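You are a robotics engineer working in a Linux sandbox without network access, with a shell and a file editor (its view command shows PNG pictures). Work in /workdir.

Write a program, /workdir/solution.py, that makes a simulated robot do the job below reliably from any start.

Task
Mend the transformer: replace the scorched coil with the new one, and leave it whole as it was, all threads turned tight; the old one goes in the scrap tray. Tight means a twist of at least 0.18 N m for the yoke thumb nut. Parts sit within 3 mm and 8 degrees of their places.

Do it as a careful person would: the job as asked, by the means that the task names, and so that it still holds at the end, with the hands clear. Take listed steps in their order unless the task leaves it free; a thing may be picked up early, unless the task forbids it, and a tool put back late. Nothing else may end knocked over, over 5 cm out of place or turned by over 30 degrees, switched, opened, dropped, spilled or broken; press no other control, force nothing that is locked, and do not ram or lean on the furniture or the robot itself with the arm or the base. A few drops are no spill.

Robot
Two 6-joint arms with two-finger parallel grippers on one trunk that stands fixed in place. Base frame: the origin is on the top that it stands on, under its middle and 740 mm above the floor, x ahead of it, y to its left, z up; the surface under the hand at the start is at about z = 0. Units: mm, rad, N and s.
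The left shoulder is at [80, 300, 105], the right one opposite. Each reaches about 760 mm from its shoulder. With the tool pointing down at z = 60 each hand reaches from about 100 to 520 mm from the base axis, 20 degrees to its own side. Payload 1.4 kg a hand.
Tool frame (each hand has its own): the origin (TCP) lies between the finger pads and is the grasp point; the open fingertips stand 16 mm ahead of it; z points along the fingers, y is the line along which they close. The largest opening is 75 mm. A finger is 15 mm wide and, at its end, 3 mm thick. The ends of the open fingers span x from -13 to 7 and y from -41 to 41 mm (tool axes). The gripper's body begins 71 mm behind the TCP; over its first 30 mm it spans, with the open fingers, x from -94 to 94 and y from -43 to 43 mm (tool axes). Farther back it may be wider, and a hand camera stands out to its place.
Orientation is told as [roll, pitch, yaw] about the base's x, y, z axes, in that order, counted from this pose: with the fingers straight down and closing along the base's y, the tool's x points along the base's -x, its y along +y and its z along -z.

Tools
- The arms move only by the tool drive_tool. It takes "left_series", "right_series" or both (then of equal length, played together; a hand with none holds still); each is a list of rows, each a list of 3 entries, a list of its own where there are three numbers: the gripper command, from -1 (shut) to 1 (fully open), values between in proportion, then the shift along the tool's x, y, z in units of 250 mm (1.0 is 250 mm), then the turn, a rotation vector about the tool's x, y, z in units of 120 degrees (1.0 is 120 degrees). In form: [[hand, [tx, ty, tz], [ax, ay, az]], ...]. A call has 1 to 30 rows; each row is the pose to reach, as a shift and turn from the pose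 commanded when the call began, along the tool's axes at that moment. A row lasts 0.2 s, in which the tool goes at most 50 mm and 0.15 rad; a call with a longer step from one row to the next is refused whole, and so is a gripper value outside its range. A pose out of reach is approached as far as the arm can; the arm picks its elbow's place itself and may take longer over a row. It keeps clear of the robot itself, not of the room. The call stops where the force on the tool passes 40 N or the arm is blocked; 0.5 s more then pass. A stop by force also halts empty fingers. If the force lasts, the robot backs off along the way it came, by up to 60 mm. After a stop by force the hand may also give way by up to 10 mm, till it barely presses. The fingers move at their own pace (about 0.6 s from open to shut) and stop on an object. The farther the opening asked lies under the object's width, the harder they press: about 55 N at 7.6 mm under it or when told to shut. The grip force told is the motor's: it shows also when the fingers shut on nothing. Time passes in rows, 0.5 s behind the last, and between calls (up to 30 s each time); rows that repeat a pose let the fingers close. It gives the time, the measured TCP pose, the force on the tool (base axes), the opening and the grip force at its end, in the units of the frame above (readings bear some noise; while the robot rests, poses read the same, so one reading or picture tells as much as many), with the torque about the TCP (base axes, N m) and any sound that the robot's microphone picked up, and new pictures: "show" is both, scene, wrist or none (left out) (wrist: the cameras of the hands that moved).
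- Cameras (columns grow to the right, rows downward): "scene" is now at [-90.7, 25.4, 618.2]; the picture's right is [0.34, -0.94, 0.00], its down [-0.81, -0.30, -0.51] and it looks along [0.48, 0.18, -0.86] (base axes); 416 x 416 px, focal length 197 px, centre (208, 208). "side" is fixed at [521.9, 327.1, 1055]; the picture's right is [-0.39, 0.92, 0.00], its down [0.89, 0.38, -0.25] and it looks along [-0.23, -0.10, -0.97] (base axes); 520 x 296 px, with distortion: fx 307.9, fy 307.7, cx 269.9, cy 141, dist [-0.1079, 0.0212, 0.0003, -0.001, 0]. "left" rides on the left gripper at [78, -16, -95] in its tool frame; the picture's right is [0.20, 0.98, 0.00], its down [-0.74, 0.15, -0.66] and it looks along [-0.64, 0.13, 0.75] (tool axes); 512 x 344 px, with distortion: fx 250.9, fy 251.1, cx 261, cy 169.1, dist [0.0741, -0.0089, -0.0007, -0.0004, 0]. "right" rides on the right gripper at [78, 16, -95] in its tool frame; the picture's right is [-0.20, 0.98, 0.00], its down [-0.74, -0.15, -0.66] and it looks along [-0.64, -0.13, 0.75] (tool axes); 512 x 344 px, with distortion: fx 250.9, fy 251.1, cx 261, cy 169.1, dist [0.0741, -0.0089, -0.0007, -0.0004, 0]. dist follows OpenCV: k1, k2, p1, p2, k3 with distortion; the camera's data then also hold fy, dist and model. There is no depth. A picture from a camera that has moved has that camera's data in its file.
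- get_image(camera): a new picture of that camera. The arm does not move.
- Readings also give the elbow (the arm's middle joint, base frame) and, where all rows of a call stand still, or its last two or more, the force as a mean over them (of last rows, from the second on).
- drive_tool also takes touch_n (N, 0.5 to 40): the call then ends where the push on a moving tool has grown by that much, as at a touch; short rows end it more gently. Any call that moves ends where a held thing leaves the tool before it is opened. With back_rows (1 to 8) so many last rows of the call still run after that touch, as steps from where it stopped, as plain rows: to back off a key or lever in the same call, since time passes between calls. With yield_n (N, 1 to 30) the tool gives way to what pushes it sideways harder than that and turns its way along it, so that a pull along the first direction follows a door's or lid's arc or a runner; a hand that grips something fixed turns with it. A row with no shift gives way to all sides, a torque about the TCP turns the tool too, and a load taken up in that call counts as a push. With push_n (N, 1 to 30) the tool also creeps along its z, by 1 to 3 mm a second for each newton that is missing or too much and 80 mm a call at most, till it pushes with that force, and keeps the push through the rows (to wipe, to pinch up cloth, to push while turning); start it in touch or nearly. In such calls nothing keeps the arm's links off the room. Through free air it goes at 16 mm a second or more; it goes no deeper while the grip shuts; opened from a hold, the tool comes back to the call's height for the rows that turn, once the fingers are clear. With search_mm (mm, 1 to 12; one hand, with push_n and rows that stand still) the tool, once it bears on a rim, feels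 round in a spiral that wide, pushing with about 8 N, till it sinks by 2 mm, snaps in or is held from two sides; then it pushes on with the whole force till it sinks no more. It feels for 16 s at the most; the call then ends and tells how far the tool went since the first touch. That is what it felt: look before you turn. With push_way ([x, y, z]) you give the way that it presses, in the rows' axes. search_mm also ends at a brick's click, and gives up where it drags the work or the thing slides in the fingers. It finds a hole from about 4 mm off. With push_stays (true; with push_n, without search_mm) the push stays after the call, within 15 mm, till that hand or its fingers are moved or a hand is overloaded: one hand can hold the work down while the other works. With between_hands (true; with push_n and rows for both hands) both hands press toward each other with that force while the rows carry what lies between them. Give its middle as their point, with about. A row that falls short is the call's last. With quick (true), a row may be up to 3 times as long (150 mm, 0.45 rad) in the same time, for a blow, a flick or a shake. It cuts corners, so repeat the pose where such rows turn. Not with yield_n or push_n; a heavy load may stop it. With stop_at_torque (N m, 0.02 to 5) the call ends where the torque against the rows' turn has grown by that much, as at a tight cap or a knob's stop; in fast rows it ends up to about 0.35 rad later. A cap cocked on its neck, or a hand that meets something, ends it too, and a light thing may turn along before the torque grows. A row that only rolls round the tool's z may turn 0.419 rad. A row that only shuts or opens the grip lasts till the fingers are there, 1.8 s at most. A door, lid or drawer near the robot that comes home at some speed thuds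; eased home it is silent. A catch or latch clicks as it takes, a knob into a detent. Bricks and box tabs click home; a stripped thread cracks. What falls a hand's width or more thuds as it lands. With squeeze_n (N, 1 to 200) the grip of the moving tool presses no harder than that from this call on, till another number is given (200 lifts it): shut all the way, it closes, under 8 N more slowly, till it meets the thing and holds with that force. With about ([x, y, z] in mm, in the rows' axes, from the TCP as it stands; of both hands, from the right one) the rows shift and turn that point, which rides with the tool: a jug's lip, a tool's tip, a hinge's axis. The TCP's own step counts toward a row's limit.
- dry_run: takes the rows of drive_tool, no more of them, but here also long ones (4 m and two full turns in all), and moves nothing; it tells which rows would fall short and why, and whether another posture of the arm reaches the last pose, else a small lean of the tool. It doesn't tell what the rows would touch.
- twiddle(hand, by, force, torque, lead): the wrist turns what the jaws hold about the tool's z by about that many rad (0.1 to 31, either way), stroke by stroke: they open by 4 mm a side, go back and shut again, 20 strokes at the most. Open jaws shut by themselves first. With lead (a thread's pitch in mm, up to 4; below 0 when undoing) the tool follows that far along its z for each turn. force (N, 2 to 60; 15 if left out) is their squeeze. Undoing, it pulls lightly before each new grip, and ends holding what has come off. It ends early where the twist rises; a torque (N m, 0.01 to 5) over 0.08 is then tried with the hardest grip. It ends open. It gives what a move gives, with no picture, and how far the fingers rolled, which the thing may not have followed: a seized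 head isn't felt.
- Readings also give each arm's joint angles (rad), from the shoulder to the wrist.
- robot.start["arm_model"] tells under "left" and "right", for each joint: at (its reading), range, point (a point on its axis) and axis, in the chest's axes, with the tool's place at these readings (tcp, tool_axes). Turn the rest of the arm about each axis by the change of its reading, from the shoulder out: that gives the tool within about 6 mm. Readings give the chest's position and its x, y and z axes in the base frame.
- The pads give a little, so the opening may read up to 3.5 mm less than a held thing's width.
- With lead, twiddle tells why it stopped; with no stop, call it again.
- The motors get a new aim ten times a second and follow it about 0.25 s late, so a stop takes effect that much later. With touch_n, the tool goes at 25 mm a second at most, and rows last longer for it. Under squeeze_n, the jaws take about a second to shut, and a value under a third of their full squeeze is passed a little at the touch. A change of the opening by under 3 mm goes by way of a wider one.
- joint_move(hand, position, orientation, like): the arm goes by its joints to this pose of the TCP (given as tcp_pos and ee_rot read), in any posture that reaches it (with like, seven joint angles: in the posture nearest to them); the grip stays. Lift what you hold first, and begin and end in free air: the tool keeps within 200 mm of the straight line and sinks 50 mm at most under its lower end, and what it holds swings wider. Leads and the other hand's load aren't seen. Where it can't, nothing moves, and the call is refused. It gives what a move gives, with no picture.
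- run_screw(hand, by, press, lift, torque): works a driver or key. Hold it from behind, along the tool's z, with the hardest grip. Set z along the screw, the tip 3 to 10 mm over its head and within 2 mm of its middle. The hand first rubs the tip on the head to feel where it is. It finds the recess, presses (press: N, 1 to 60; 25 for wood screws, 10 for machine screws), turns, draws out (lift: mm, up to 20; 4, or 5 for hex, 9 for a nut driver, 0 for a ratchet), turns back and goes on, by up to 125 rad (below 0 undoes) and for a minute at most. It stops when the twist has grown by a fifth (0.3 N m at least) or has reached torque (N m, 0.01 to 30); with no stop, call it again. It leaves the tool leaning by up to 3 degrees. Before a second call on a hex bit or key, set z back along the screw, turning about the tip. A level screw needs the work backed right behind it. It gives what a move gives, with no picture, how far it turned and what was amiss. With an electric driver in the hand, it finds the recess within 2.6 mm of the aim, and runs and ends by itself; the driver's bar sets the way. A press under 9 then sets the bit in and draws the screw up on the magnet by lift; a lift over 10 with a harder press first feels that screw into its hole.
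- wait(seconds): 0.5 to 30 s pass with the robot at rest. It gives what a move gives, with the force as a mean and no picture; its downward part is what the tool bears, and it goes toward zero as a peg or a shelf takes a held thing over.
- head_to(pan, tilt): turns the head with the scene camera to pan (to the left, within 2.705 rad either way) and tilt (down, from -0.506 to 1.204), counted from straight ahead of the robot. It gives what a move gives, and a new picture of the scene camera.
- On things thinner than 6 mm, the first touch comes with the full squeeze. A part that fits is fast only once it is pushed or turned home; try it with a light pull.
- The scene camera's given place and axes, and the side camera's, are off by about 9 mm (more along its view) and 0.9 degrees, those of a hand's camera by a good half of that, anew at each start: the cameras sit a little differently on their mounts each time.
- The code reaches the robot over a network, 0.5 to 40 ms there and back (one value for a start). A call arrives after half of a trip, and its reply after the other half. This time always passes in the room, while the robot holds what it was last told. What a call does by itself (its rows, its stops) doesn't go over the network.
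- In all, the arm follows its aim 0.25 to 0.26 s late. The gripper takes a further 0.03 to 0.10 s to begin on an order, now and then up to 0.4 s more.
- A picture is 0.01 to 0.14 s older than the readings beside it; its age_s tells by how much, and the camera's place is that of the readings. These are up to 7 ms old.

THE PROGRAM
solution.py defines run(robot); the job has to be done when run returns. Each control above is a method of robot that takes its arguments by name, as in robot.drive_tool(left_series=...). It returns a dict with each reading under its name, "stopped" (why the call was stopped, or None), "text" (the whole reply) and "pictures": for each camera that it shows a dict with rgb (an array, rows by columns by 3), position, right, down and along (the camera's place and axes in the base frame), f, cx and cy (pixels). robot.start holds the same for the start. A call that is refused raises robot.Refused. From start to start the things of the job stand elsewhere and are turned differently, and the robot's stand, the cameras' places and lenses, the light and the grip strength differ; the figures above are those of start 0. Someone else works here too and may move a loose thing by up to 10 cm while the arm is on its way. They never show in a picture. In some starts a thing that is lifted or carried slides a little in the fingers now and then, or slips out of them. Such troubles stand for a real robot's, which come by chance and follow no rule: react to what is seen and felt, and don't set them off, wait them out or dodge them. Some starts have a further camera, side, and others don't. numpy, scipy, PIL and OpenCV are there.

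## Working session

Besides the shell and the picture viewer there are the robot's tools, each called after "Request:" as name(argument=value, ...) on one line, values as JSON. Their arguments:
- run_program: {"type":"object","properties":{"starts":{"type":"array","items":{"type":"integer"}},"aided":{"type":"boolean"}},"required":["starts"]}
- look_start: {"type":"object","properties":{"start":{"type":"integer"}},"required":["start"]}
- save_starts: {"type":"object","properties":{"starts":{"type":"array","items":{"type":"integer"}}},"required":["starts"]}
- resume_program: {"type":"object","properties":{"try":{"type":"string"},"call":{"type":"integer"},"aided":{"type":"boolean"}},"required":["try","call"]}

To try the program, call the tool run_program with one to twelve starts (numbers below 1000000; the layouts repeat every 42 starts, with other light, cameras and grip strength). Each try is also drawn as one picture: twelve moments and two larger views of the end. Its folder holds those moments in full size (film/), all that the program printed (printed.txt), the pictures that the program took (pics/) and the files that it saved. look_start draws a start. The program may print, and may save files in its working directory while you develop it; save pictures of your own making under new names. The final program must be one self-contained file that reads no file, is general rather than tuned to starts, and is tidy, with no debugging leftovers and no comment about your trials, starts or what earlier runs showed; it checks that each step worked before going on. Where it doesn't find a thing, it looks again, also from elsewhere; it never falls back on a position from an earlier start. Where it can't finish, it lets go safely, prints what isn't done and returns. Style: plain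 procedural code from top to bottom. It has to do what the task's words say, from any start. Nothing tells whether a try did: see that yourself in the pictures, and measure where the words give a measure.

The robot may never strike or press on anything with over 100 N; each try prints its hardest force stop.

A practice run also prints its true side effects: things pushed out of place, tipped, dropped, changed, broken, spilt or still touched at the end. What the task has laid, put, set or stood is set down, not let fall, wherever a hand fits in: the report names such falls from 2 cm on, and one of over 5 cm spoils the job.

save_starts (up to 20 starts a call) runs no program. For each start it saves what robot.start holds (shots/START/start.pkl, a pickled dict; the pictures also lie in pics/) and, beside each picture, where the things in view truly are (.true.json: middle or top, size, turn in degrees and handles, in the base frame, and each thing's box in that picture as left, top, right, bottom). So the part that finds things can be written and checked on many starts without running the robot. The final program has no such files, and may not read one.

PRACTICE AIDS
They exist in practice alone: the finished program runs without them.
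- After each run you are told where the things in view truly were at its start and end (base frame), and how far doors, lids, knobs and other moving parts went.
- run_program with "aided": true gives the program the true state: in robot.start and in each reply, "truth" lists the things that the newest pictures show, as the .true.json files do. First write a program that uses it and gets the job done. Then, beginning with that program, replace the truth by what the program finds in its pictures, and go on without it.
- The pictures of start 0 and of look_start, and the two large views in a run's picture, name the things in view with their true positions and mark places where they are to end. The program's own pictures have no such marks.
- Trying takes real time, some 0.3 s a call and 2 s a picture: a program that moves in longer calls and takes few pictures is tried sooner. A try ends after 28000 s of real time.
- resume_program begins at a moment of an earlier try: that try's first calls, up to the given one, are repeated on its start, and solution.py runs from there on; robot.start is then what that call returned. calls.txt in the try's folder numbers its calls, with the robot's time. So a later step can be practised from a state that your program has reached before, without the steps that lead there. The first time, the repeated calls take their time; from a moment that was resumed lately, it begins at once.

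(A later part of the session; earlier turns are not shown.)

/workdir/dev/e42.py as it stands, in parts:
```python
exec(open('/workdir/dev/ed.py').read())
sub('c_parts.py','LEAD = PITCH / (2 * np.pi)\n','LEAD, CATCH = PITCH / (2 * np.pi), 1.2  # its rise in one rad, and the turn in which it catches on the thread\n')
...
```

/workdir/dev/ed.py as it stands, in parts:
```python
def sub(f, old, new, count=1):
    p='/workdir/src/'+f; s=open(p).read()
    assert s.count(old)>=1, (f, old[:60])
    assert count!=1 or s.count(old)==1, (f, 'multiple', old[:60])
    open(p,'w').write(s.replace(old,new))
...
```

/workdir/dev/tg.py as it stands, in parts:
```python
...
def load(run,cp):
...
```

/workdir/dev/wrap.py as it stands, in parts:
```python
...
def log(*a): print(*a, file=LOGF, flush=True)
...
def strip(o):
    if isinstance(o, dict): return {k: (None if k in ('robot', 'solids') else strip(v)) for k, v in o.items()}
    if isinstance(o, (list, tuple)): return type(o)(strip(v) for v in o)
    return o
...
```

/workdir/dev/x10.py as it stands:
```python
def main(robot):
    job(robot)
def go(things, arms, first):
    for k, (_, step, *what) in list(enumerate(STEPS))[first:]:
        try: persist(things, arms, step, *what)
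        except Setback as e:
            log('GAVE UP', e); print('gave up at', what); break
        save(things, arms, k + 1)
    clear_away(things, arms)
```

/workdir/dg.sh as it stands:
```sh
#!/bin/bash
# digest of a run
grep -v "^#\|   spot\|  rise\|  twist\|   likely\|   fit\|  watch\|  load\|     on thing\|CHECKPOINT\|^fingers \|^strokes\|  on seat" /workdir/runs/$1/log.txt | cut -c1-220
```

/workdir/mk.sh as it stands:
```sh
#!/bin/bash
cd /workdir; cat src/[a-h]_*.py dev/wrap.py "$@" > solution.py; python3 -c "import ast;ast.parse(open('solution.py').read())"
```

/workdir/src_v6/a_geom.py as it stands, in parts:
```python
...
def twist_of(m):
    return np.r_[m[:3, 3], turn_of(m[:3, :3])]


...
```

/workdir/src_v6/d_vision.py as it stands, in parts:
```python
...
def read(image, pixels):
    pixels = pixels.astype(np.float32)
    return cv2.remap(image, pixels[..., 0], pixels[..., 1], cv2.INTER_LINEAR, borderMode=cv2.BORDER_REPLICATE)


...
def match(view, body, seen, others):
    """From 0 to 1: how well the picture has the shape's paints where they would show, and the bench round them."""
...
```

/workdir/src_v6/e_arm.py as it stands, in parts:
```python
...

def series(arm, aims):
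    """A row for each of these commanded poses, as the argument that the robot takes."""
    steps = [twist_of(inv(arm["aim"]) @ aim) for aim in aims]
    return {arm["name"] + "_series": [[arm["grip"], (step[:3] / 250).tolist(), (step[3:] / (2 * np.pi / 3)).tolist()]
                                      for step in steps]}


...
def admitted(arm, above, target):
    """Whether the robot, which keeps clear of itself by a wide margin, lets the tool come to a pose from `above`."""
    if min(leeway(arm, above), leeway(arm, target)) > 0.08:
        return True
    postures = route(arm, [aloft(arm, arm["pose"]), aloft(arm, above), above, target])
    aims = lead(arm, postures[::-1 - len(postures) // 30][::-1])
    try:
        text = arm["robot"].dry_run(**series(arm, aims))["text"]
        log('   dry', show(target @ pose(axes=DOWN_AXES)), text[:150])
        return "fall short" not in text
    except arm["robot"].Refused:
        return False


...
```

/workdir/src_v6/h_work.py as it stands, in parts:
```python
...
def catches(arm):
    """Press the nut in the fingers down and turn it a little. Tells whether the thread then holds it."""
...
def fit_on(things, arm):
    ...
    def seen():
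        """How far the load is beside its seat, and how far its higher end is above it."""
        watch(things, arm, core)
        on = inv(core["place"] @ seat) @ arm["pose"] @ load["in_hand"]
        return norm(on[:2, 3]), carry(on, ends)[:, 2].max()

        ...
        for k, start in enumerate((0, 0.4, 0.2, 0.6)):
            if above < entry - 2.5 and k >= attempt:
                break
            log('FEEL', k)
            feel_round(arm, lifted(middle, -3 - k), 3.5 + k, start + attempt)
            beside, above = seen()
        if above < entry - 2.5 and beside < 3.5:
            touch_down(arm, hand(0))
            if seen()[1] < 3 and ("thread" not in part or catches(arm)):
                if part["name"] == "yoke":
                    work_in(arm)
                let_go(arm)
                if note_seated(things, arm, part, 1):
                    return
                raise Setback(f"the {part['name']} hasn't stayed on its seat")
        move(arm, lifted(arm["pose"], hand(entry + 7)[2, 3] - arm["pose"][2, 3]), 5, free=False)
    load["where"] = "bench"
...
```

```bash
cd /workdir; cat > dev/feelstat.py <<'E'
import glob, re, sys
for f in sorted(glob.glob('runs/03[1-9]_*/log.txt') + glob.glob('runs/04[0-9]_*/log.txt')):
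    step = None; out = []; last = None; pend = None
    for l in open(f):
        if l.startswith('STEP'): step = l.strip()
        m = re.match(r'\s+on thing \[(.*) \| (.*)\]', l)
        if m and step and sys.argv[1] in step:
            last = list(map(float, m.group(1).split()))
            if pend is not None: out.append('F%s(%.1f,%.1f,%.0f)->%.0f' % (pend[0], *pend[1], last[2])); pend = None
        if l.startswith('FEEL') and sys.argv[1] in step: pend = (l.split()[1], last)
    if out: print(f.split('/')[1], ' '.join(out))
E
python3 dev/feelstat.py "new coil"; echo; python3 dev/feelstat.py "yoke"; echo;  python3 dev/feelstat.py "nut"
```

```text
031_start0 F0(37.2,-0.1,80)->79 F1(38.0,0.3,79)->80 F2(36.8,-0.2,80)->79 F3(37.6,0.4,79)->80 F0(37.8,0.5,79)->76
031_start22 F0(37.8,-1.1,80)->75
035_start44 F0(38.0,-0.2,80)->76
035_start58 F0(37.6,-0.2,79)->75
036_start116 F0(37.8,-0.5,79)->74
043_start213 F0(38.1,-0.4,79)->74
043_start220 F0(37.8,0.8,80)->80 F1(37.9,0.7,80)->80 F2(37.7,0.3,80)->80 F3(37.9,0.5,80)->80 F0(39.6,-0.2,71)->65
043_start223 F0(36.3,-0.1,80)->80 F1(36.7,1.1,80)->80 F2(37.0,0.9,80)->80 F3(37.3,0.9,80)->80 F0(39.3,0.4,72)->68

031_start0 F0(-2.8,-1.1,94)->88 F0(-3.7,0.2,94)->94 F1(-3.5,0.8,94)->88 F0(-2.3,0.4,94)->89
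031_start22 F0(-3.2,-1.7,93)->89
032_start45 F0(-3.5,-0.6,94)->88
035_start47 F0(1.9,0.7,91)->85
035_start58 F0(2.6,-1.4,94)->88
036_start109 F0(-3.1,0.3,94)->88
036_start125 F0(2.1,0.8,94)->89
042_start174 F0(-3.3,0.0,94)->94 F1(-3.4,-0.9,94)->87 F0(-2.7,-0.3,94)->91 F1(-0.1,-0.5,91)->92 F2(-0.5,0.4,92)->88
043_start218 F0(2.3,-1.0,94)->87
043_start220 F0(-1.1,-0.2,94)->90 F0(-0.4,-0.3,91)->88 F0(-2.0,0.1,94)->89 F1(0.0,-0.2,89)->88 F0(-1.6,0.3,94)->87 F0(-1.8,1.3,95)->94 F1(-2.7,0.4,94)->89 F0(-2.9,1.3,94)->94 F1(-3.0,1.2,94)->89
043_start223 F0(-2.0,-1.0,94)->88
043_start228 F0(1.4,-1.4,95)->90

032_start45 F0(87.9,2.5,114)->114 F1(87.8,2.6,114)->114 F2(87.4,2.1,114)->114 F3(87.2,2.6,114)->114 F0(88.7,2.9,114)->119 F1(86.9,4.5,119)->118 F2(87.2,3.9,118)->118 F3(88.1,3.8,118)->116 F0(88.8,1.8,115)->119 F1(89.3,2.2,119)->118 F2(89.6,2.4,118)->117 F3(88.6,2.1,117)->116 F0(90.8,1.3,114)->115 F1(89.2,0.6,115)->115 F2(90.3,0.8,115)->114 F3(89.6,0.5,114)->114 F0(90.0,2.3,114)->118 F1(89.6,3.4,118)->118 F2(89.1,2.7,118)->118 F3(89.6,1.3,118)->116 F0(89.4,1.3,115)->119 F1(87.8,3.2,119)->119 F2(89.2,3.7,119)->117 F3(89.2,1.4,117)->116 F0(88.3,1.2,113)->114 F1(89.2,1.8,114)->114 F2(87.6,2.1,114)->114 F3(88.0,2.0,114)->110
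035_start44 F0(87.4,-0.7,112)->111
035_start47 F0(-87.1,-0.8,112)->112 F1(-88.5,-0.2,112)->112 F2(-88.8,-1.0,112)->112 F3(-87.9,-1.0,112)->112 F0(-89.1,-0.4,112)->112 F1(-88.2,-0.3,112)->107
036_start116 F0(87.7,2.0,113)->108
036_start93 F0(-88.0,1.0,113)->108
042_start174 F0(88.2,-0.4,109)->110 F0(88.8,0.1,109)->109 F1(88.7,0.2,109)->109
042_start183 F0(89.8,-1.0,114)->109
042_start206 F0(87.8,-1.3,112)->112 F1(86.1,-0.4,112)->113 F2(84.9,-0.6,113)->108 F0(-86.8,-0.3,112)->107
043_start218 F0(-87.3,2.7,114)->111
043_start223 F0(89.0,-1.3,110)->107
043_start228 F0(87.7,-1.0,114)->108
```

```bash
cd /workdir; cat > dev/finstat.py <<'E'
import glob, re, sys
import numpy as np
A = []; B = []
for f in sorted(glob.glob('runs/03[1-9]_*/log.txt') + glob.glob('runs/04[0-9]_*/log.txt')):
    step = None; prev = None; seq = []
    for l in open(f):
        if l.startswith('STEP'): step = l.strip()
        m = re.match(r'\s+on thing \[(.*) \| (.*)\]', l)
        if m and step and 'new coil' in step:
            p = list(map(float, m.group(1).split())); seq.append(p)
    pre = [p for p in seq if 82 < p[2] < 88][:1]; mid = [p for p in seq if p[2] < 82][:1]; fin = [p for p in seq if p[2] < 37][:1]
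    if pre and fin: print(f.split('/')[1], pre[0], mid[0], fin[0]); A.append(fin[0]); B.append(pre[0])
print(np.mean(A, 0), np.std(A, 0), np.mean(B, 0), np.std(B, 0))
E
python3 dev/finstat.py
```

```text
031_start0 [38.6, -0.1, 85.8] [37.2, -0.1, 79.5] [39.9, -0.2, 34.0]
031_start14 [38.5, -1.0, 84.4] [39.1, -0.4, 70.6] [38.1, 0.1, 33.9]
031_start17 [39.3, 0.7, 85.6] [39.3, 0.4, 72.2] [39.3, 0.2, 33.5]
031_start22 [37.8, -0.4, 85.1] [37.8, -1.1, 79.5] [39.5, -0.0, 33.9]
032_start45 [38.1, -0.5, 85.1] [39.2, -0.2, 72.2] [39.6, -0.2, 34.0]
035_start44 [38.2, -0.3, 86.3] [38.0, -0.2, 80.2] [39.8, -0.0, 34.0]
035_start47 [39.9, 0.4, 82.9] [39.2, 0.5, 73.0] [38.7, -0.1, 33.8]
035_start54 [39.3, 1.8, 86.0] [38.6, 0.1, 73.6] [38.4, 0.1, 33.5]
035_start58 [37.2, -0.5, 85.2] [37.6, -0.2, 79.4] [39.2, 0.3, 33.6]
035_start76 [38.4, -0.4, 84.5] [39.4, -0.5, 71.9] [40.2, 0.1, 33.8]
036_start104 [39.7, 0.3, 83.9] [39.5, 0.3, 71.2] [39.6, 0.5, 34.1]
036_start109 [39.8, -1.5, 84.1] [39.4, -0.1, 73.4] [38.4, 0.1, 33.4]
036_start116 [37.0, -3.3, 87.1] [37.8, -0.5, 79.3] [39.2, 0.5, 33.7]
036_start125 [38.0, -0.8, 84.5] [38.9, 0.2, 72.2] [38.7, -0.0, 34.0]
036_start93 [39.5, -0.9, 84.6] [39.3, -0.4, 72.5] [38.0, 0.4, 33.8]
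036_start95 [40.2, -0.4, 86.7] [39.0, 0.1, 70.2] [38.0, 0.1, 33.9]
038_start63 [38.7, -0.8, 82.7] [38.0, -0.4, 73.1] [38.2, -0.4, 33.9]
042_start172 [39.1, -0.3, 83.6] [39.2, -0.3, 72.3] [38.9, -0.2, 33.7]
042_start174 [38.6, -0.2, 85.8] [39.0, -0.3, 71.7] [39.1, -0.1, 33.8]
042_start183 [39.6, -0.4, 82.4] [38.8, -0.6, 69.4] [38.6, -0.2, 33.7]
042_start197 [40.1, 0.0, 85.0] [39.3, -0.4, 71.9] [38.6, -0.1, 33.6]
042_start199 [35.1, -3.3, 85.6] [38.6, -0.4, 71.8] [38.8, -0.5, 33.2]
042_start206 [39.0, -0.7, 84.2] [39.3, 0.5, 74.2] [38.5, -0.2, 34.0]
043_start213 [36.5, -0.6, 84.9] [38.1, -0.4, 79.1] [39.3, 0.8, 33.6]
043_start218 [39.4, -0.3, 84.0] [38.9, -0.7, 71.5] [38.9, -0.7, 33.7]
043_start220 [38.2, 0.5, 84.6] [37.8, 0.8, 79.7] [40.1, 0.2, 34.2]
043_start223 [37.2, -0.1, 84.1] [36.3, -0.1, 79.9] [39.4, 0.4, 34.0]
043_start228 [38.5, -0.2, 87.3] [39.8, -0.6, 73.0] [39.7, 0.4, 34.0]
043_start231 [35.4, -2.1, 87.9] [38.5, -0.0, 72.8] [38.2, -0.2, 33.6]
[3.89965517e+01 3.79310345e-02 3.37896552e+01] [0.63271869 0.31992865 0.22490585] [38.44482759 -0.53103448 84.96206897] [1.27727787 1.01611276 1.31028131]
```

```bash
cd /workdir; ./dg.sh 043_start231 | sed -n 1,70p; ./dg.sh 043_start218 | grep -B8 -A14 SETBACK
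```

```text
STEP survey ()
pick out transformer left [0.   0.05 0.61 0.63 0.09] (250.7 175.2 -10.3 | yaw -90.6 lean 4.2)
pick out transformer left [0.7] (272.2 167.7 2.6 | yaw -91.2 lean 0.5)
pick out tray left [0.8  0.87 0.88 0.   0.13 0.59 0.05 0.  ] (388.2 360.8 -0.5 | yaw 40.7 lean 0.4)
pick out new coil left [0.   0.   0.09 0.   0.   0.1  0.07 0.04] (257.3 141.1 0.2 | yaw 42.5 lean 1.1)
pick out new coil right [0.   0.   0.   0.   0.53] (-5.2 -73.8 12.9 | yaw 74.4 lean 4.5)
STEP bring ('first nut', 'bench')
  pull 8.0
free place first nut 1.38 (139.0 84.1 0.0 | yaw -117.4 lean 0.0)
set down first nut (139.1 84.0 2.0 | yaw -117.5 lean 0.1) 1.9
STEP bring ('second nut', 'bench')
  pull 8.2
free place second nut 1.02 (235.9 448.3 0.0 | yaw -40.9 lean 0.0)
set down second nut (235.8 448.0 -0.3 | yaw -40.9 lean 0.1) -0.4
STEP bring ('yoke', 'bench')
grasp yoke bench 0.4 yaw 3.14 tilt 0.0
free place yoke 3.57 (280.4 518.1 0.0 | yaw -166.8 lean 0.0)
set down yoke (283.1 518.2 0.4 | yaw -167.0 lean 0.4) 0.4
STEP bring ('old coil', 'tray')
grasp old coil tray 1.81 yaw 3.14 tilt 0.2
set down old coil (384.1 357.7 3.6 | yaw -49.4 lean 0.6) -5.3
STEP bring ('new coil', 'transformer')
grasp new coil bench 15.58 yaw -1.57 tilt 0.4
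   dry (-10.3 -110.3 37.5 | yaw -15.8 lean 22.9) right hand would fall short: row 23 (row 23: the arm would meet the robot's body; short by 20.0 mm and 0.0 rad; no clear posture reaches the last pose
   dry (6.2 -114.9 39.7 | yaw 164.2 lean 48.1) right hand would fall short: row 23 (row 23: the arm would meet the robot's body; short by 9.0 mm and 0.0 rad; no clear posture reaches the last pose 
   dry (-0.3 -113.1 33.7 | yaw 164.2 lean 48.1) right hand would fall short: row 23 (row 23: the arm would meet the robot's body; short by 20.0 mm and 0.017 rad; no clear posture reaches the last po
   dry (-0.1 -113.2 44.7 | yaw -15.8 lean 27.5) right hand would fall short: row 23 (row 23: the arm would meet the robot's body; short by 9.0 mm and 0.0 rad; no clear posture reaches the last pose 
   dry (-5.5 -111.6 37.4 | yaw -15.8 lean 20.6) right hand would fall short: row 23 (row 23: the arm would meet the robot's body; short by 19.0 mm and 0.0 rad; no clear posture reaches the last pose
   dry (-2.5 -112.5 45.8 | yaw -15.8 lean 20.6) right hand would fall short: row 23 (row 23: the arm would meet the robot's body; short by 9.0 mm and 0.0 rad; no clear posture reaches the last pose 
   dry (4.3 -114.4 41.6 | yaw 164.2 lean 41.3) right hand would fall short: row 21 (row 21: the arm would meet the robot's body; short by 8.0 mm and 0.0 rad; no clear posture reaches the last pose 
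   dry (-1.4 -112.8 34.8 | yaw 164.2 lean 41.3) right hand would fall short: row 21 (row 21: the arm would meet the robot's body; short by 19.0 mm and 0.017 rad; no clear posture reaches the last po
   dry (-7.1 -111.2 37.9 | yaw -15.8 lean 13.8) right hand would fall short: row 23 (row 23: the arm would meet the robot's body; short by 19.0 mm and 0.0 rad; no clear posture reaches the last pose
   dry (-5.0 -111.8 46.7 | yaw -15.8 lean 13.8) right hand would fall short: row 23 (row 23: the arm would meet the robot's body; short by 9.0 mm and 0.0 rad; no clear posture reaches the last pose 
   dry (-8.7 -110.7 38.2 | yaw -15.8 lean 6.9) right hand would fall short: row 23 (row 23: the arm would meet the robot's body; short by 19.0 mm and 0.0 rad; no clear posture reaches the last pose
   dry (-7.6 -111.0 47.2 | yaw -15.8 lean 6.9) right hand would fall short: row 23 (row 23: the arm would meet the robot's body; short by 9.0 mm and 0.0 rad; no clear posture reaches the last pose 
   dry (-10.3 -110.3 38.3 | yaw -15.8 lean 0.0) right hand would fall short: row 23 (row 23: the arm would meet the robot's body; short by 19.0 mm and 0.0 rad; no clear posture reaches the last pose
   dry (-10.3 -110.3 47.3 | yaw -15.8 lean 0.0) right hand would fall short: row 23 (row 23: the arm would meet the robot's body; short by 9.0 mm and 0.0 rad; no clear posture reaches the last pose 
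   dry (2.2 -113.8 43.3 | yaw 164.2 lean 34.4) right hand would fall short: row 19 (row 19: the arm would meet the robot's body; short by 9.0 mm and 0.0 rad; no clear posture reaches the last pose 
   dry (-2.7 -112.4 35.9 | yaw 164.2 lean 34.4) right hand would fall short: row 18, 19 (row 18: the arm would meet the robot's body; short by 3.0 mm and 0.0 rad; no clear posture reaches the last p
   dry (7.8 -115.4 37.5 | yaw 164.2 lean 55.0) every row is in reach
rescue new coil 29.49 lean 0.0 -> -0.04 hand (7.8 -115.4 37.5 | yaw 164.2 lean 55.0) scraping 0.56
free place new coil 3.81 (145.9 65.3 0.0 | yaw -13.2 lean 0.0)
set down new coil (145.2 70.1 4.8 | yaw -13.0 lean 0.9) 3.4
unravel far new coil 0.64 (186.5 79.4 1.2 | yaw 77.2 lean 0.4)
unravel near new coil 0.62 (186.1 79.4 1.1 | yaw 77.3 lean 0.4)
rescue new coil 0.54 lean 0.0 -> 0.0 hand (186.9 82.7 36.7 | yaw -102.7 lean 13.8) scraping 0.0
free place new coil 1.3 (166.5 9.0 0.0 | yaw -159.9 lean 0.0)
set down new coil (165.8 11.1 2.3 | yaw -159.7 lean 0.3) 2.3
unravel far new coil 0.66 (165.9 12.8 1.8 | yaw 110.1 lean 0.7)
unravel near new coil 0.65 (166.0 12.7 1.9 | yaw 20.1 lean 0.5)
grasp new coil transformer 2.51 yaw -1.57 tilt 0.2
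SETBACK the new coil isn't where it was
STEP bring ('new coil', 'transformer')
unravel far new coil 0.63 (148.4 -84.4 2.4 | yaw -152.2 lean 0.4)
unravel near new coil 0.65 (147.8 -84.2 3.4 | yaw 117.7 lean 0.5)
grasp new coil transformer 5.52 yaw 3.14 tilt 0.3
   dry (147.8 -84.2 40.0 | yaw -62.3 lean 17.2) every row is in reach
STEP bring ('yoke', 'transformer')
grasp yoke transformer 0.92 yaw 3.14 tilt 0.0
STEP screw_on ('first nut',)
grasp first nut transformer 6.37 yaw 0.0 tilt 0.4
   dry (140.1 83.6 21.4 | yaw -117.3 lean 22.9) left hand would fall short: row 21 (row 21: joint 6 at its end (1 is at the shoulder); short by 5.0 mm and 3.438 rad; another posture of the arm reach
rescue first nut 0.68 lean 0.0 -> 0.0 hand (140.1 83.6 20.6 | yaw -57.3 lean 0.0) scraping 0.0
free place first nut 0.59 (139.0 84.1 0.0 | yaw -159.9 lean 0.0)
set down first nut (139.9 82.5 0.4 | yaw -159.8 lean 0.2) 0.3
unravel far first nut 0.69 (140.4 84.1 -0.9 | yaw -66.0 lean 0.6)
unravel near first nut 0.68 (139.7 83.3 0.7 | yaw -112.1 lean 1.4)
grasp first nut transformer 6.31 yaw 0.0 tilt 0.4
   dry (139.7 83.3 21.5 | yaw -112.1 lean 22.9) every row is in reach
  caught? [[0.0, 16.0], [109.0, 125.0]]
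grasp yoke transformer 1.39 yaw 0.0 tilt 0.0
FEEL 0
STEP screw_on ('first nut',)
grasp first nut transformer 10.82 yaw 0.0 tilt 0.4
  caught? [[0.0, 16.0], [109.0, 125.0]]
  pull 0.2
STEP screw_on ('second nut',)
grasp second nut transformer 0.12 yaw 1.05 tilt 0.0
SETBACK the second nut isn't where it was
STEP screw_on ('second nut',)
unravel far second nut 0.71 (165.2 12.9 -3.0 | yaw 107.5 lean 1.0)
unravel near second nut 0.69 (165.6 14.1 0.5 | yaw 50.6 lean 2.2)
grasp second nut transformer 0.75 yaw 0.0 tilt 0.0
   dry (165.6 14.1 20.5 | yaw 50.6 lean 0.0) left hand would fall short: row 14, 15, 16, 17 (row 14: joint 4, 6 at its end (1 is at the shoulder); short by 5.0 mm and 2.042 rad; another posture o
rescue second nut 0.63 lean 0.0 -> 0.0 hand (168.9 15.3 19.9 | yaw 20.6 lean 20.6) scraping 0.0
free place second nut 0.28 (210.7 75.8 0.0 | yaw -146.1 lean 0.0)
set down second nut (210.1 74.0 -1.8 | yaw -146.1 lean 0.3) -1.9
unravel far second nut 0.69 (209.4 73.2 -2.4 | yaw 137.1 lean 1.2)
unravel near second nut 0.7 (209.9 73.5 -0.5 | yaw -11.0 lean 1.7)
grasp second nut transformer 0.11 yaw -0.52 tilt 0.0
FEEL 0
  caught? [[109.0, 125.0], [103.0, 119.0]]
  pull 0.6
```

```bash
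cd /workdir; grep -B14 -A3 SETBACK runs/043_start231/log.txt | cut -c1-220; grep -B14 -A3 SETBACK runs/043_start218/log.txt | cut -c1-220
```

```text
#244 drive_tool left 22 {'show': 'none'} t 527.8 p [189.3, 56.8, 163.3] [-0.024, -0.033, -2.391] F [-0.8, 2.3, -1.5] T [-0.05, 0.0, 0.0] gap 74.8 0.0 []
#245 drive_tool left 1 {'show': 'wrist'} t 528.5 p [189.3, 56.8, 163.4] [-0.024, -0.033, -2.391] F [-1.9, 1.8, -1.5] T [-0.01, -0.01, 0.04] gap 74.8 0.0 []
   likely 0 (165.6 13.6 0.8 | yaw -72.3 lean 0.7) 1.81
   likely 1.6 (159.4 28.5 39.8 | yaw 21.0 lean 125.4) 1.37
   fit new coil (166.0 12.7 1.9 | yaw 20.1 lean 0.5) [0.81 0.71 0.77]
   fit new coil (171.3 -2.0 37.0 | yaw -158.5 lean 129.9) [0.16 0.07 0.08]
unravel near new coil 0.65 (166.0 12.7 1.9 | yaw 20.1 lean 0.5)
grasp new coil transformer 2.51 yaw -1.57 tilt 0.2
#246 drive_tool left 22 {'show': 'none'} t 541.2 p [150.3, 35.3, 153.8] [-0.047, -0.152, -1.209] F [-1.4, 2.8, -1.3] T [0.0, -0.01, 0.05] gap 71.8 0.1 []
#247 drive_tool left 1 {'show': 'wrist'} t 542.0 p [150.4, 35.3, 153.8] [-0.047, -0.152, -1.209] F [-1.6, 2.6, -1.9] T [0.03, -0.02, 0.07] gap 71.8 0.1 []
  watch new coil 0.83 (166.5 12.5 2.3 | yaw 20.4 lean 0.5) [ -1.97   2.15  -9.24 -49.54  47.81   3.72]
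#248 drive_tool left 6 {'show': 'none'} t 543.9 p [149.4, 36.9, 106.2] [-0.044, -0.143, -1.232] F [-0.7, 0.4, 0.9] T [0.0, -0.01, 0.01] gap 71.8 0.0 []
#249 drive_tool left 1 {'show': 'wrist'} t 544.7 p [149.4, 36.9, 106.2] [-0.044, -0.143, -1.232] F [0.4, 0.2, 0.0] T [0.02, -0.01, 0.06] gap 71.8 0.1 []
  watch new coil 0.14 (144.2 -7.5 8.5 | yaw 21.0 lean 1.5) [ -1.97   2.15  -9.24 -49.54  47.81   3.72]
SETBACK the new coil isn't where it was
#250 drive_tool left 1 {'show': 'none'} t 545.8 p [149.8, 37.2, 106.1] [-0.044, -0.14, -1.232] F [-0.3, 0.4, 1.0] T [0.05, 0.0, 0.04] gap 71.8 0.1 []
#251 drive_tool left 1 {'show': 'none'} t 547.0 p [149.6, 37.5, 105.8] [-0.044, -0.14, -1.232] F [-1.2, 2.2, -1.3] T [0.02, 0.04, 0.01] gap 74.8 0.0 []
#252 drive_tool left 6 {'show': 'none'} t 548.8 p [145.7, 47.1, 152.9] [-0.044, -0.135, -1.234] F [0.7, 1.6, -0.4] T [-0.01, 0.0, -0.05] gap 74.8 0.0 []
#252 drive_tool left 16 {'show': 'none', 'quick': True, 'stop_at_torque': 0.25} t 552.2 p [367.9, 280.7, 122.1] [-0.024, 0.02, -0.089] F [-2.9, 1.4, -0.5] T [-0.13, -0.08, 0.09] gap 24.3 53.3 []
  rise 0.4
#253 drive_tool left 1 {'show': 'none'} t 552.9 p [367.7, 281.2, 122.1] [-0.022, 0.021, -0.087] F [-2.7, 0.3, 1.1] T [-0.06, -0.03, 0.0] gap 24.3 53.2 []
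#254 drive_tool left 1 {'show': 'none'} t 553.8 p [367.4, 281.4, 122.3] [-0.023, 0.022, -0.087] F [-2.6, -0.4, -2.4] T [0.02, -0.02, -0.01] gap 45.3 0.1 []
#255 drive_tool left 4 {'show': 'none'} t 555.1 p [367.2, 282.4, 144.7] [-0.023, 0.019, -0.084] F [-1.4, -1.0, -0.1] T [-0.01, -0.04, 0.06] gap 45.3 0.1 []
CHECKPOINT 255 next step 8
STEP screw_on ('second nut',)
grasp second nut transformer 0.12 yaw 1.05 tilt 0.0
#256 drive_tool left 19 {'show': 'none'} t 560.6 p [184.3, 102.5, 157.6] [-0.026, 0.03, -1.061] F [-2.2, 2.7, -1.7] T [0.0, -0.05, -0.04] gap 48.3 0.0 []
#257 drive_tool left 1 {'show': 'wrist'} t 561.3 p [184.3, 102.5, 157.7] [-0.026, 0.03, -1.061] F [-1.9, 3.0, -2.4] T [-0.03, -0.01, 0.0] gap 48.3 0.0 []
  watch second nut 0.93 (199.6 90.4 -2.6 | yaw -120.3 lean 0.2) [ -2.04 -10.63   3.8  -81.47  23.23 -30.03]
#258 drive_tool left 13 {'show': 'none'} t 564.6 p [184.6, 104.5, 40.0] [-0.019, 0.089, -1.016] F [0.1, 0.8, 1.8] T [0.02, 0.01, -0.07] gap 48.3 0.1 []
#259 drive_tool left 1 {'show': 'wrist'} t 565.4 p [184.6, 104.6, 40.0] [-0.019, 0.089, -1.016] F [-0.6, 0.4, 1.8] T [-0.04, 0.0, -0.05] gap 48.3 0.1 []
  watch second nut 0.05 (199.9 90.4 -2.6 | yaw -120.3 lean 0.0) [ -2.04 -10.63   3.8  -81.47  23.23 -30.03]
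SETBACK the second nut isn't where it was
#260 drive_tool left 1 {'show': 'none'} t 566.3 p [184.2, 104.6, 39.8] [-0.019, 0.089, -1.018] F [-0.2, 0.3, 0.1] T [0.0, -0.02, 0.02] gap 48.3 0.0 []
#261 drive_tool left 1 {'show': 'none'} t 567.2 p [184.1, 104.6, 39.8] [-0.019, 0.091, -1.019] F [-0.8, -0.6, -0.3] T [0.0, 0.02, 0.01] gap 66.3 0.1 []
#262 drive_tool left 8 {'show': 'none'} t 569.3 p [183.6, 104.4, 99.3] [-0.021, 0.096, -1.019] F [-0.1, 0.2, -2.0] T [-0.03, 0.01, -0.05] gap 66.3 0.0 []
```

```bash
cd /workdir; cat > dev/flip.py <<'E'
import pickle, glob, numpy as np, sys
for f in sorted(glob.glob('runs/043_*/log.pkl')):
    L = pickle.load(open(f, 'rb'))
    for e in L:
        for k, rows in e['kw'].items():
            if k.endswith('series'):
                r = np.array([x[2] for x in rows]) * 2 * np.pi / 3
                d = np.linalg.norm(np.diff(r, axis=0), axis=1) if len(r) > 1 else np.zeros(1)
                if d.max() > 2: print(f.split('/')[1], e['n'], e['name'], len(r), d.argmax() + 2, e['kw'].get('quick'), e['r'].get('stopped'), e['r']['text'][:330].replace('\n', ' ') if e['name'] == 'dry_run' else '')
E
python3 dev/flip.py | awk '!/True/' | head -30; python3 dev/flip.py | grep -c True; grep -h "   dry" runs/0[34]*/log.txt | grep -v "robot's body\|every row" | cut -c1-260
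```

```text
043_start213 225 drive_tool 30 25 None None 
043_start218 275 dry_run 17 14 None None left hand would fall short: row 14, 15, 16, 17 (row 14: joint 4, 6 at its end (1 is at the shoulder); short by 5.0 mm and 2.042 rad; another posture of the arm reaches the last pose)
043_start220 323 drive_tool 30 24 None None 
043_start231 319 dry_run 29 21 None None left hand would fall short: row 21 (row 21: joint 6 at its end (1 is at the shoulder); short by 5.0 mm and 3.438 rad; another posture of the arm reaches the last pose)
043_start231 381 drive_tool 30 29 None None 
428
   dry (165.6 14.1 20.5 | yaw 50.6 lean 0.0) left hand would fall short: row 14, 15, 16, 17 (row 14: joint 4, 6 at its end (1 is at the shoulder); short by 5.0 mm and 2.042 rad; another posture o
   dry (140.1 83.6 21.4 | yaw -117.3 lean 22.9) left hand would fall short: row 21 (row 21: joint 6 at its end (1 is at the shoulder); short by 5.0 mm and 3.438 rad; another posture of the arm reach
```

```bash
cd /workdir; cat dev/ed.py; cat > /tmp/e1.py <<'E'
exec(open('dev/ed.py').read())
sub('src/e_arm.py', '''def series(arm, aims):
    """A row for each of these commanded poses, as the argument that the robot takes."""
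    steps = [twist_of(inv(arm["aim"]) @ aim) for aim in aims]
''', '''def series(arm, aims, dry=False):
    """A row for each of these commanded poses, as the argument that the robot takes. A dry run's long rows have
    to count their turn on past 180 degrees."""
    steps = [twist_of(inv(arm["aim"]) @ aim) for aim in aims]
    for last, step in zip(steps, steps[1:]):
        if dry and last[3:] @ step[3:] < -4:
            step[3:] *= 1 - 2 * np.pi / norm(step[3:])
''')
sub('src/e_arm.py', 'dry_run(**series(arm, aims))', 'dry_run(**series(arm, aims, dry=True))')
sub('src/h_work.py', '''            if seen()[1] < 3 and ("thread" not in part or catches(arm)):''', '''            if seen()[1] < 3 + 0.03 * ends[1, 0] and ("thread" not in part or catches(arm)):''')
E
python3 /tmp/e1.py; ./mk.sh dev/x10.py; diff -r src src_v6
```

```text
def sub(f, old, new, count=1):
    p='/workdir/src/'+f; s=open(p).read()
    assert s.count(old)>=1, (f, old[:60])
    assert count!=1 or s.count(old)==1, (f, 'multiple', old[:60])
    open(p,'w').write(s.replace(old,new))
def swap(f, start, end, new):
    p='/workdir/src/'+f; s=open(p).read(); a=s.index(start); b=s.index(end,a+1) if end else len(s)
    open(p,'w').write(s[:a]+new+s[b:])Traceback (most recent call last):
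  File "/tmp/e1.py", line 2, in <module>
    sub('src/e_arm.py', '''def series(arm, aims):
    ~~~^^^^^^^^^^^^^^^^^^^^^^^^^^^^^^^^^^^^^^^^^^
        """A row for each of these commanded poses, as the argument that the robot takes."""
        ^^^^^^^^^^^^^^^^^^^^^^^^^^^^^^^^^^^^^^^^^^^^^^^^^^^^^^^^^^^^^^^^^^^^^^^^^^^^^^^^^^^^
    ...<7 lines>...
                step[3:] *= 1 - 2 * np.pi / norm(step[3:])
                ^^^^^^^^^^^^^^^^^^^^^^^^^^^^^^^^^^^^^^^^^^
    ''')
    ^^^^
  File "<string>", line 2, in sub
FileNotFoundError: [Errno 2] No such file or directory: '/workdir/src/src/e_arm.py'
```

```bash
cd /workdir; sed -i "s#'src/#'#" /tmp/e1.py; python3 /tmp/e1.py; ./mk.sh dev/x10.py; diff -r src src_v6
```

```text
diff -r src/e_arm.py src_v6/e_arm.py
118,120c118,119
< def series(arm, aims, dry=False):
<     """A row for each of these commanded poses, as the argument that the robot takes. A dry run's long rows have
<     to count their turn on past 180 degrees."""
---
> def series(arm, aims):
>     """A row for each of these commanded poses, as the argument that the robot takes."""
122,124d120
<     for last, step in zip(steps, steps[1:]):
<         if dry and last[3:] @ step[3:] < -4:
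<             step[3:] *= 1 - 2 * np.pi / norm(step[3:])
323c319
<         text = arm["robot"].dry_run(**series(arm, aims, dry=True))["text"]
---
>         text = arm["robot"].dry_run(**series(arm, aims))["text"]
diff -r src/h_work.py src_v6/h_work.py
287c287
<             if seen()[1] < 3 + 0.03 * ends[1, 0] and ("thread" not in part or catches(arm)):
---
>             if seen()[1] < 3 and ("thread" not in part or catches(arm)):
```

Request:
run_program(starts=[234,236,237,238,240,243], aided=true)

```text
start 234: the program ran to its end; ended at 1351 s after 701 calls; force stops 0; side effects: tu burnt was dropped, not set down; picture: runs/044_start234/film.png
truly, at the start (base frame, mm): transformer core middle [340.0, 172.0, 57.0], turned -169.0 degrees; red transformer coil middle [379.0, 180.0, 55.0], turned -169.0 degrees; new coil middle [139.0, 31.0, 22.0], turned 178.0 degrees; core yoke middle [340.0, 172.0, 91.0], turned -169.0 degrees; yoke thumb nut middle [427.0, 190.0, 111.0], turned -169.0 degrees; yoke thumb nut middle [254.0, 154.0, 111.0], turned -169.0 degrees; scorched coil middle [302.0, 164.0, 55.0], turned -169.0 degrees; scrap tray top [463.0, 378.0, 4.0], turned -125.0 degrees; scrap tray middle [463.0, 378.0, 20.0], turned -125.0 degrees; marker pen middle [191.0, -417.0, 9.0], turned -155.0 degrees; leaflet middle [491.0, -104.0, 133.0], turned -133.0 degrees
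truly, at the end (base frame, mm): transformer core middle [340.0, 172.0, 57.0], turned -169.0 degrees; red transformer coil middle [378.0, 180.0, 55.0], turned -169.0 degrees; new coil middle [302.0, 165.0, 55.0], turned -79.0 degrees; core yoke middle [341.0, 172.0, 91.0], turned -169.0 degrees; yoke thumb nut middle [265.0, 393.0, 8.0], turned -91.0 degrees; yoke thumb nut middle [151.0, 100.0, 8.0], turned -178.0 degrees; scorched coil middle [448.0, 356.0, 26.0], turned -134.0 degrees; scrap tray top [463.0, 377.0, 4.0], turned -125.0 degrees; marker pen middle [191.0, -417.0, 9.0], turned -155.0 degrees; leaflet middle [491.0, -104.0, 133.0], turned -133.0 degrees; scrap tray middle [463.0, 377.0, 20.0], turned -125.0 degrees
Setback: the tray isn't where it was.
Setback: the old coil isn't where it was.
Setback: the first nut doesn't go on.
Setback: the first nut doesn't go on.
Setback: the first nut doesn't go on.
Setback: the first nut doesn't go on.
Setback: the first nut doesn't go on.
Setback: the first nut doesn't go on.
Setback: the first nut doesn't go on.
Setback: the first nut doesn't go on.
Not done: screw the first nut on; screw the second nut on; tighten the second nut; tighten the first nut.

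start 236: the program ran to its end; ended at 902 s after 412 calls; force stops 0; side effects: none; picture: runs/044_start236/film.png
truly, at the start (base frame, mm): transformer core middle [303.0, 176.0, 57.0], turned -152.0 degrees; red transformer coil middle [337.0, 194.0, 55.0], turned -152.0 degrees; new coil middle [215.0, -44.0, 22.0], turned 20.0 degrees; core yoke middle [303.0, 176.0, 91.0], turned -152.0 degrees; yoke thumb nut middle [380.0, 217.0, 111.0], turned -152.0 degrees; yoke thumb nut middle [225.0, 135.0, 111.0], turned -152.0 degrees; scorched coil middle [268.0, 157.0, 55.0], turned -152.0 degrees; scrap tray top [555.0, 248.0, 4.0], turned -146.0 degrees; scrap tray middle [555.0, 248.0, 20.0], turned -146.0 degrees; marker pen middle [191.0, -417.0, 9.0], turned -155.0 degrees; leaflet middle [568.0, -38.0, 133.0], turned -136.0 degrees
truly, at the end (base frame, mm): transformer core middle [303.0, 176.0, 57.0], turned -152.0 degrees; red transformer coil middle [337.0, 194.0, 55.0], turned -152.0 degrees; new coil middle [268.0, 158.0, 55.0], turned 28.0 degrees; core yoke middle [303.0, 176.0, 91.0], turned -152.0 degrees; yoke thumb nut middle [380.0, 217.0, 111.0], turned -37.0 degrees; yoke thumb nut middle [225.0, 135.0, 111.0], turned -175.0 degrees; scorched coil middle [542.0, 248.0, 26.0], turned -146.0 degrees; scrap tray top [555.0, 248.0, 4.0], turned -146.0 degrees; marker pen middle [191.0, -417.0, 9.0], turned -155.0 degrees; leaflet middle [568.0, -38.0, 133.0], turned -136.0 degrees; scrap tray middle [555.0, 248.0, 20.0], turned -146.0 degrees
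Setback: the second nut slipped out of the fingers.
The transformer is mended.

start 237: the program ran to its end; ended at 953 s after 455 calls; force stops 0; side effects: none; picture: runs/044_start237/film.png
truly, at the start (base frame, mm): transformer core middle [249.0, 170.0, 57.0], turned -116.0 degrees; red transformer coil middle [266.0, 205.0, 55.0], turned -116.0 degrees; new coil middle [121.0, -60.0, 22.0], turned 106.0 degrees; core yoke middle [249.0, 170.0, 91.0], turned -116.0 degrees; yoke thumb nut middle [287.0, 249.0, 111.0], turned -116.0 degrees; yoke thumb nut middle [211.0, 91.0, 111.0], turned -116.0 degrees; scorched coil middle [232.0, 135.0, 55.0], turned -116.0 degrees; scrap tray top [451.0, 371.0, 4.0], turned -123.0 degrees; scrap tray middle [451.0, 371.0, 20.0], turned -123.0 degrees; leaflet middle [421.0, -7.0, 133.0], turned -129.0 degrees; marker pen middle [120.0, -417.0, 9.0], turned -155.0 degrees
truly, at the end (base frame, mm): transformer core middle [249.0, 170.0, 57.0], turned -116.0 degrees; red transformer coil middle [266.0, 205.0, 55.0], turned -116.0 degrees; new coil middle [232.0, 135.0, 55.0], turned -26.0 degrees; core yoke middle [248.0, 170.0, 91.0], turned -116.0 degrees; yoke thumb nut middle [287.0, 250.0, 111.0], turned -8.0 degrees; yoke thumb nut middle [211.0, 91.0, 111.0], turned -169.0 degrees; scorched coil middle [440.0, 374.0, 26.0], turned 147.0 degrees; scrap tray top [451.0, 371.0, 4.0], turned -123.0 degrees; marker pen middle [120.0, -417.0, 9.0], turned -155.0 degrees; scrap tray middle [451.0, 371.0, 20.0], turned -123.0 degrees; leaflet middle [421.0, -7.0, 133.0], turned -129.0 degrees
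Setback: the second nut isn't where it was.
The transformer is mended.

start 238: the program ran to its end; ended at 842 s after 395 calls; force stops 0; side effects: none; picture: runs/044_start238/film.png
truly, at the start (base frame, mm): transformer core middle [311.0, 199.0, 57.0], turned -172.0 degrees; red transformer coil middle [350.0, 204.0, 55.0], turned -172.0 degrees; new coil middle [151.0, 61.0, 22.0], turned 30.0 degrees; core yoke middle [311.0, 199.0, 91.0], turned -172.0 degrees; yoke thumb nut middle [399.0, 211.0, 111.0], turned -172.0 degrees; yoke thumb nut middle [224.0, 187.0, 111.0], turned -172.0 degrees; scorched coil middle [273.0, 194.0, 55.0], turned -172.0 degrees; scrap tray top [559.0, 349.0, 4.0], turned -140.0 degrees; scrap tray middle [559.0, 349.0, 20.0], turned -140.0 degrees; leaflet middle [486.0, -17.0, 133.0], turned -127.0 degrees; marker pen middle [156.0, -382.0, 9.0], turned -155.0 degrees
truly, at the end (base frame, mm): transformer core middle [311.0, 199.0, 57.0], turned -172.0 degrees; red transformer coil middle [350.0, 204.0, 55.0], turned -172.0 degrees; new coil middle [273.0, 194.0, 55.0], turned 97.0 degrees; core yoke middle [312.0, 199.0, 91.0], turned -172.0 degrees; yoke thumb nut middle [399.0, 211.0, 111.0], turned -99.0 degrees; yoke thumb nut middle [224.0, 187.0, 111.0], turned 173.0 degrees; scorched coil middle [550.0, 351.0, 26.0], turned 69.0 degrees; scrap tray top [559.0, 350.0, 4.0], turned -140.0 degrees; marker pen middle [156.0, -382.0, 9.0], turned -155.0 degrees; leaflet middle [486.0, -17.0, 133.0], turned -127.0 degrees; scrap tray middle [559.0, 350.0, 20.0], turned -140.0 degrees
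The transformer is mended.

start 240: the program ran to its end; ended at 782 s after 377 calls; force stops 0; side effects: none; picture: runs/044_start240/film.png
truly, at the start (base frame, mm): transformer core middle [237.0, 129.0, 57.0], turned -148.0 degrees; red transformer coil middle [270.0, 150.0, 55.0], turned -148.0 degrees; new coil middle [226.0, -64.0, 22.0], turned -147.0 degrees; core yoke middle [237.0, 129.0, 91.0], turned -148.0 degrees; yoke thumb nut middle [311.0, 176.0, 111.0], turned -148.0 degrees; yoke thumb nut middle [162.0, 82.0, 111.0], turned -148.0 degrees; scorched coil middle [203.0, 108.0, 55.0], turned -148.0 degrees; scrap tray top [457.0, 285.0, 4.0], turned -158.0 degrees; scrap tray middle [457.0, 285.0, 20.0], turned -158.0 degrees; leaflet middle [457.0, -57.0, 133.0], turned -131.0 degrees
truly, at the end (base frame, mm): transformer core middle [237.0, 129.0, 57.0], turned -148.0 degrees; red transformer coil middle [270.0, 150.0, 55.0], turned -148.0 degrees; new coil middle [203.0, 109.0, 55.0], turned 33.0 degrees; core yoke middle [237.0, 129.0, 91.0], turned -148.0 degrees; yoke thumb nut middle [311.0, 176.0, 111.0], turned -26.0 degrees; yoke thumb nut middle [162.0, 82.0, 111.0], turned -110.0 degrees; scorched coil middle [446.0, 286.0, 26.0], turned -158.0 degrees; scrap tray top [457.0, 285.0, 4.0], turned -158.0 degrees; scrap tray middle [457.0, 285.0, 20.0], turned -158.0 degrees; marker pen middle [191.0, -417.0, 9.0], turned -155.0 degrees; leaflet middle [457.0, -57.0, 133.0], turned -131.0 degrees
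The transformer is mended.

start 243: the program ran to its end; ended at 875 s after 407 calls; force stops 0; side effects: none; picture: runs/044_start243/film.png
truly, at the start (base frame, mm): transformer core middle [206.0, 139.0, 57.0], turned -134.0 degrees; red transformer coil middle [233.0, 167.0, 55.0], turned -134.0 degrees; new coil middle [255.0, -1.0, 22.0], turned 70.0 degrees; core yoke middle [206.0, 139.0, 91.0], turned -134.0 degrees; yoke thumb nut middle [267.0, 203.0, 111.0], turned -134.0 degrees; yoke thumb nut middle [145.0, 76.0, 111.0], turned -134.0 degrees; scorched coil middle [179.0, 111.0, 55.0], turned -134.0 degrees; scrap tray top [457.0, 339.0, 4.0], turned -112.0 degrees; scrap tray middle [457.0, 339.0, 20.0], turned -112.0 degrees; leaflet middle [453.0, -25.0, 133.0], turned -138.0 degrees; marker pen middle [120.0, -417.0, 9.0], turned -155.0 degrees
truly, at the end (base frame, mm): transformer core middle [206.0, 139.0, 57.0], turned -134.0 degrees; red transformer coil middle [233.0, 168.0, 55.0], turned -134.0 degrees; new coil middle [178.0, 111.0, 55.0], turned 46.0 degrees; core yoke middle [206.0, 140.0, 91.0], turned -134.0 degrees; yoke thumb nut middle [267.0, 203.0, 111.0], turned -34.0 degrees; yoke thumb nut middle [145.0, 76.0, 111.0], turned -67.0 degrees; scorched coil middle [448.0, 337.0, 26.0], turned 68.0 degrees; scrap tray top [457.0, 339.0, 4.0], turned -112.0 degrees; scrap tray middle [457.0, 339.0, 20.0], turned -112.0 degrees; leaflet middle [453.0, -25.0, 133.0], turned -138.0 degrees; marker pen middle [120.0, -417.0, 9.0], turned -155.0 degrees
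Setback: the new coil isn't where it was.
The transformer is mended.
```

```bash
cd /workdir; ./dg.sh 044_start234 | head -120
```

```text
STEP survey ()
pick out transformer left [0.   0.7  0.7  0.77 0.07] (345.9 156.2 13.3 | yaw -166.1 lean 4.2)
pick out transformer left [0.65] (327.5 168.1 -0.9 | yaw -166.1 lean 0.3)
pick out tray left [0.89 0.88 0.   0.   0.   0.77 0.86 0.09] (421.7 381.9 5.5 | yaw -32.3 lean 1.1)
pick out new coil left [0.02 0.08 0.   0.78 0.79 0.   0.   0.68] (124.9 27.2 2.6 | yaw 88.8 lean 0.1)
STEP bring ('first nut', 'bench')
  pull 6.8
free place first nut 1.28 (250.0 295.9 0.0 | yaw -100.1 lean 0.0)
set down first nut (250.1 295.8 -3.1 | yaw -100.1 lean 0.2) -3.2
STEP bring ('second nut', 'bench')
  pull 7.4
free place second nut 1.72 (248.2 392.9 0.0 | yaw -158.3 lean 0.0)
set down second nut (247.4 393.0 -2.9 | yaw -158.3 lean 0.2) -3.0
STEP bring ('yoke', 'bench')
grasp yoke bench 0.12 yaw 3.14 tilt 0.0
free place yoke 3.15 (266.1 -7.6 0.0 | yaw -144.5 lean 0.0)
set down yoke (266.9 -4.3 1.9 | yaw -144.4 lean 0.5) 1.9
STEP bring ('old coil', 'tray')
grasp old coil tray 0.55 yaw 3.14 tilt 0.0
SETBACK the tray isn't where it was
pick out tray left [0.71 0.71 0.65] (450.0 376.0 1.1 | yaw 54.9 lean 1.3)
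STEP bring ('old coil', 'tray')
set down old coil (436.5 378.0 -10.6 | yaw 84.7 lean 0.5) -20.0
SETBACK the old coil isn't where it was
STEP bring ('old coil', 'tray')
unravel far old coil 0.46 (434.1 356.8 2.3 | yaw 136.2 lean 0.4)
unravel near old coil 0.47 (434.3 356.1 2.1 | yaw -44.1 lean 0.6)
STEP bring ('new coil', 'transformer')
grasp new coil transformer 0.91 yaw 3.14 tilt 0.0
   dry (124.9 27.2 38.6 | yaw -91.2 lean 0.0) every row is in reach
FEEL 0
FEEL 1
STEP bring ('yoke', 'transformer')
grasp yoke transformer 1.24 yaw 3.14 tilt 0.0
STEP screw_on ('first nut',)
grasp first nut transformer 0.14 yaw 2.62 tilt 0.0
  caught? [[0.0, 16.0], [114.0, 130.0]]
  pull 7.3
FEEL 0
  caught? [[0.0, 16.0], [114.0, 131.0]]
  pull 8.2
FEEL 0
FEEL 1
SETBACK the first nut doesn't go on
STEP screw_on ('first nut',)
free place first nut 0.89 (132.2 102.5 0.0 | yaw 140.1 lean 0.0)
set down first nut (132.1 102.7 -1.5 | yaw 140.0 lean 0.2) -1.6
grasp first nut transformer 0.2 yaw 3.14 tilt 0.0
  caught? [[0.0, 16.0], [114.0, 130.0]]
  pull 7.7
FEEL 0
FEEL 0
FEEL 1
  caught? [[0.0, 16.0], [114.0, 131.0]]
  pull 7.4
SETBACK the first nut doesn't go on
STEP screw_on ('first nut',)
free place first nut 0.9 (132.2 102.5 0.0 | yaw 110.1 lean 0.0)
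set down first nut (131.6 102.8 -2.8 | yaw 110.0 lean 0.1) -2.9
grasp first nut transformer 0.15 yaw 3.14 tilt 0.0
  caught? [[0.0, 16.0], [114.0, 131.0]]
  pull 7.6
FEEL 0
  caught? [[0.0, 16.0], [114.0, 131.0]]
  pull 8.5
FEEL 0
FEEL 1
SETBACK the first nut doesn't go on
STEP screw_on ('first nut',)
free place first nut 0.86 (145.9 64.9 0.0 | yaw 110.1 lean 0.0)
set down first nut (146.0 64.1 -3.7 | yaw 110.0 lean 0.1) -3.8
grasp first nut transformer 0.29 yaw 3.14 tilt 0.0
  caught? [[0.0, 16.0], [113.0, 131.0]]
  pull 9.3
FEEL 0
  caught? [[0.0, 16.0], [114.0, 131.0]]
  pull 8.5
FEEL 0
FEEL 1
SETBACK the first nut doesn't go on
STEP screw_on ('first nut',)
free place first nut 0.87 (145.9 64.9 0.0 | yaw 110.1 lean 0.0)
set down first nut (146.0 64.7 -4.2 | yaw 110.2 lean 0.2) -4.3
grasp first nut transformer 0.27 yaw 3.14 tilt 0.0
  caught? [[0.0, 16.0], [113.0, 131.0]]
  pull 8.7
FEEL 0
  caught? [[0.0, 16.0], [114.0, 131.0]]
  pull 8.5
FEEL 0
FEEL 1
SETBACK the first nut doesn't go on
STEP screw_on ('first nut',)
free place first nut 0.86 (145.9 64.9 0.0 | yaw 110.1 lean 0.0)
set down first nut (145.3 65.4 -4.8 | yaw 110.1 lean 0.1) -4.9
grasp first nut transformer 0.28 yaw 3.14 tilt 0.0
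  caught? [[0.0, 16.0], [113.0, 131.0]]
  pull 8.1
FEEL 0
  caught? [[0.0, 16.0], [114.0, 131.0]]
  pull 8.1
FEEL 0
FEEL 1
SETBACK the first nut doesn't go on
STEP screw_on ('first nut',)
free place first nut 0.87 (145.9 64.9 0.0 | yaw 110.1 lean 0.0)
set down first nut (145.4 64.7 -4.8 | yaw 110.1 lean 0.2) -4.9
grasp first nut transformer 0.26 yaw 3.14 tilt 0.0
  caught? [[0.0, 16.0], [114.0, 131.0]]
  pull 9.1
FEEL 0
  caught? [[0.0, 16.0], [114.0, 131.0]]
  pull 8.9
FEEL 0
FEEL 1
SETBACK the first nut doesn't go on
STEP screw_on ('first nut',)
free place first nut 0.96 (132.2 102.5 0.0 | yaw 110.1 lean 0.0)
set down first nut (131.9 102.3 -4.6 | yaw 110.1 lean 0.2) -4.7
grasp first nut transformer 0.18 yaw 3.14 tilt 0.0
```

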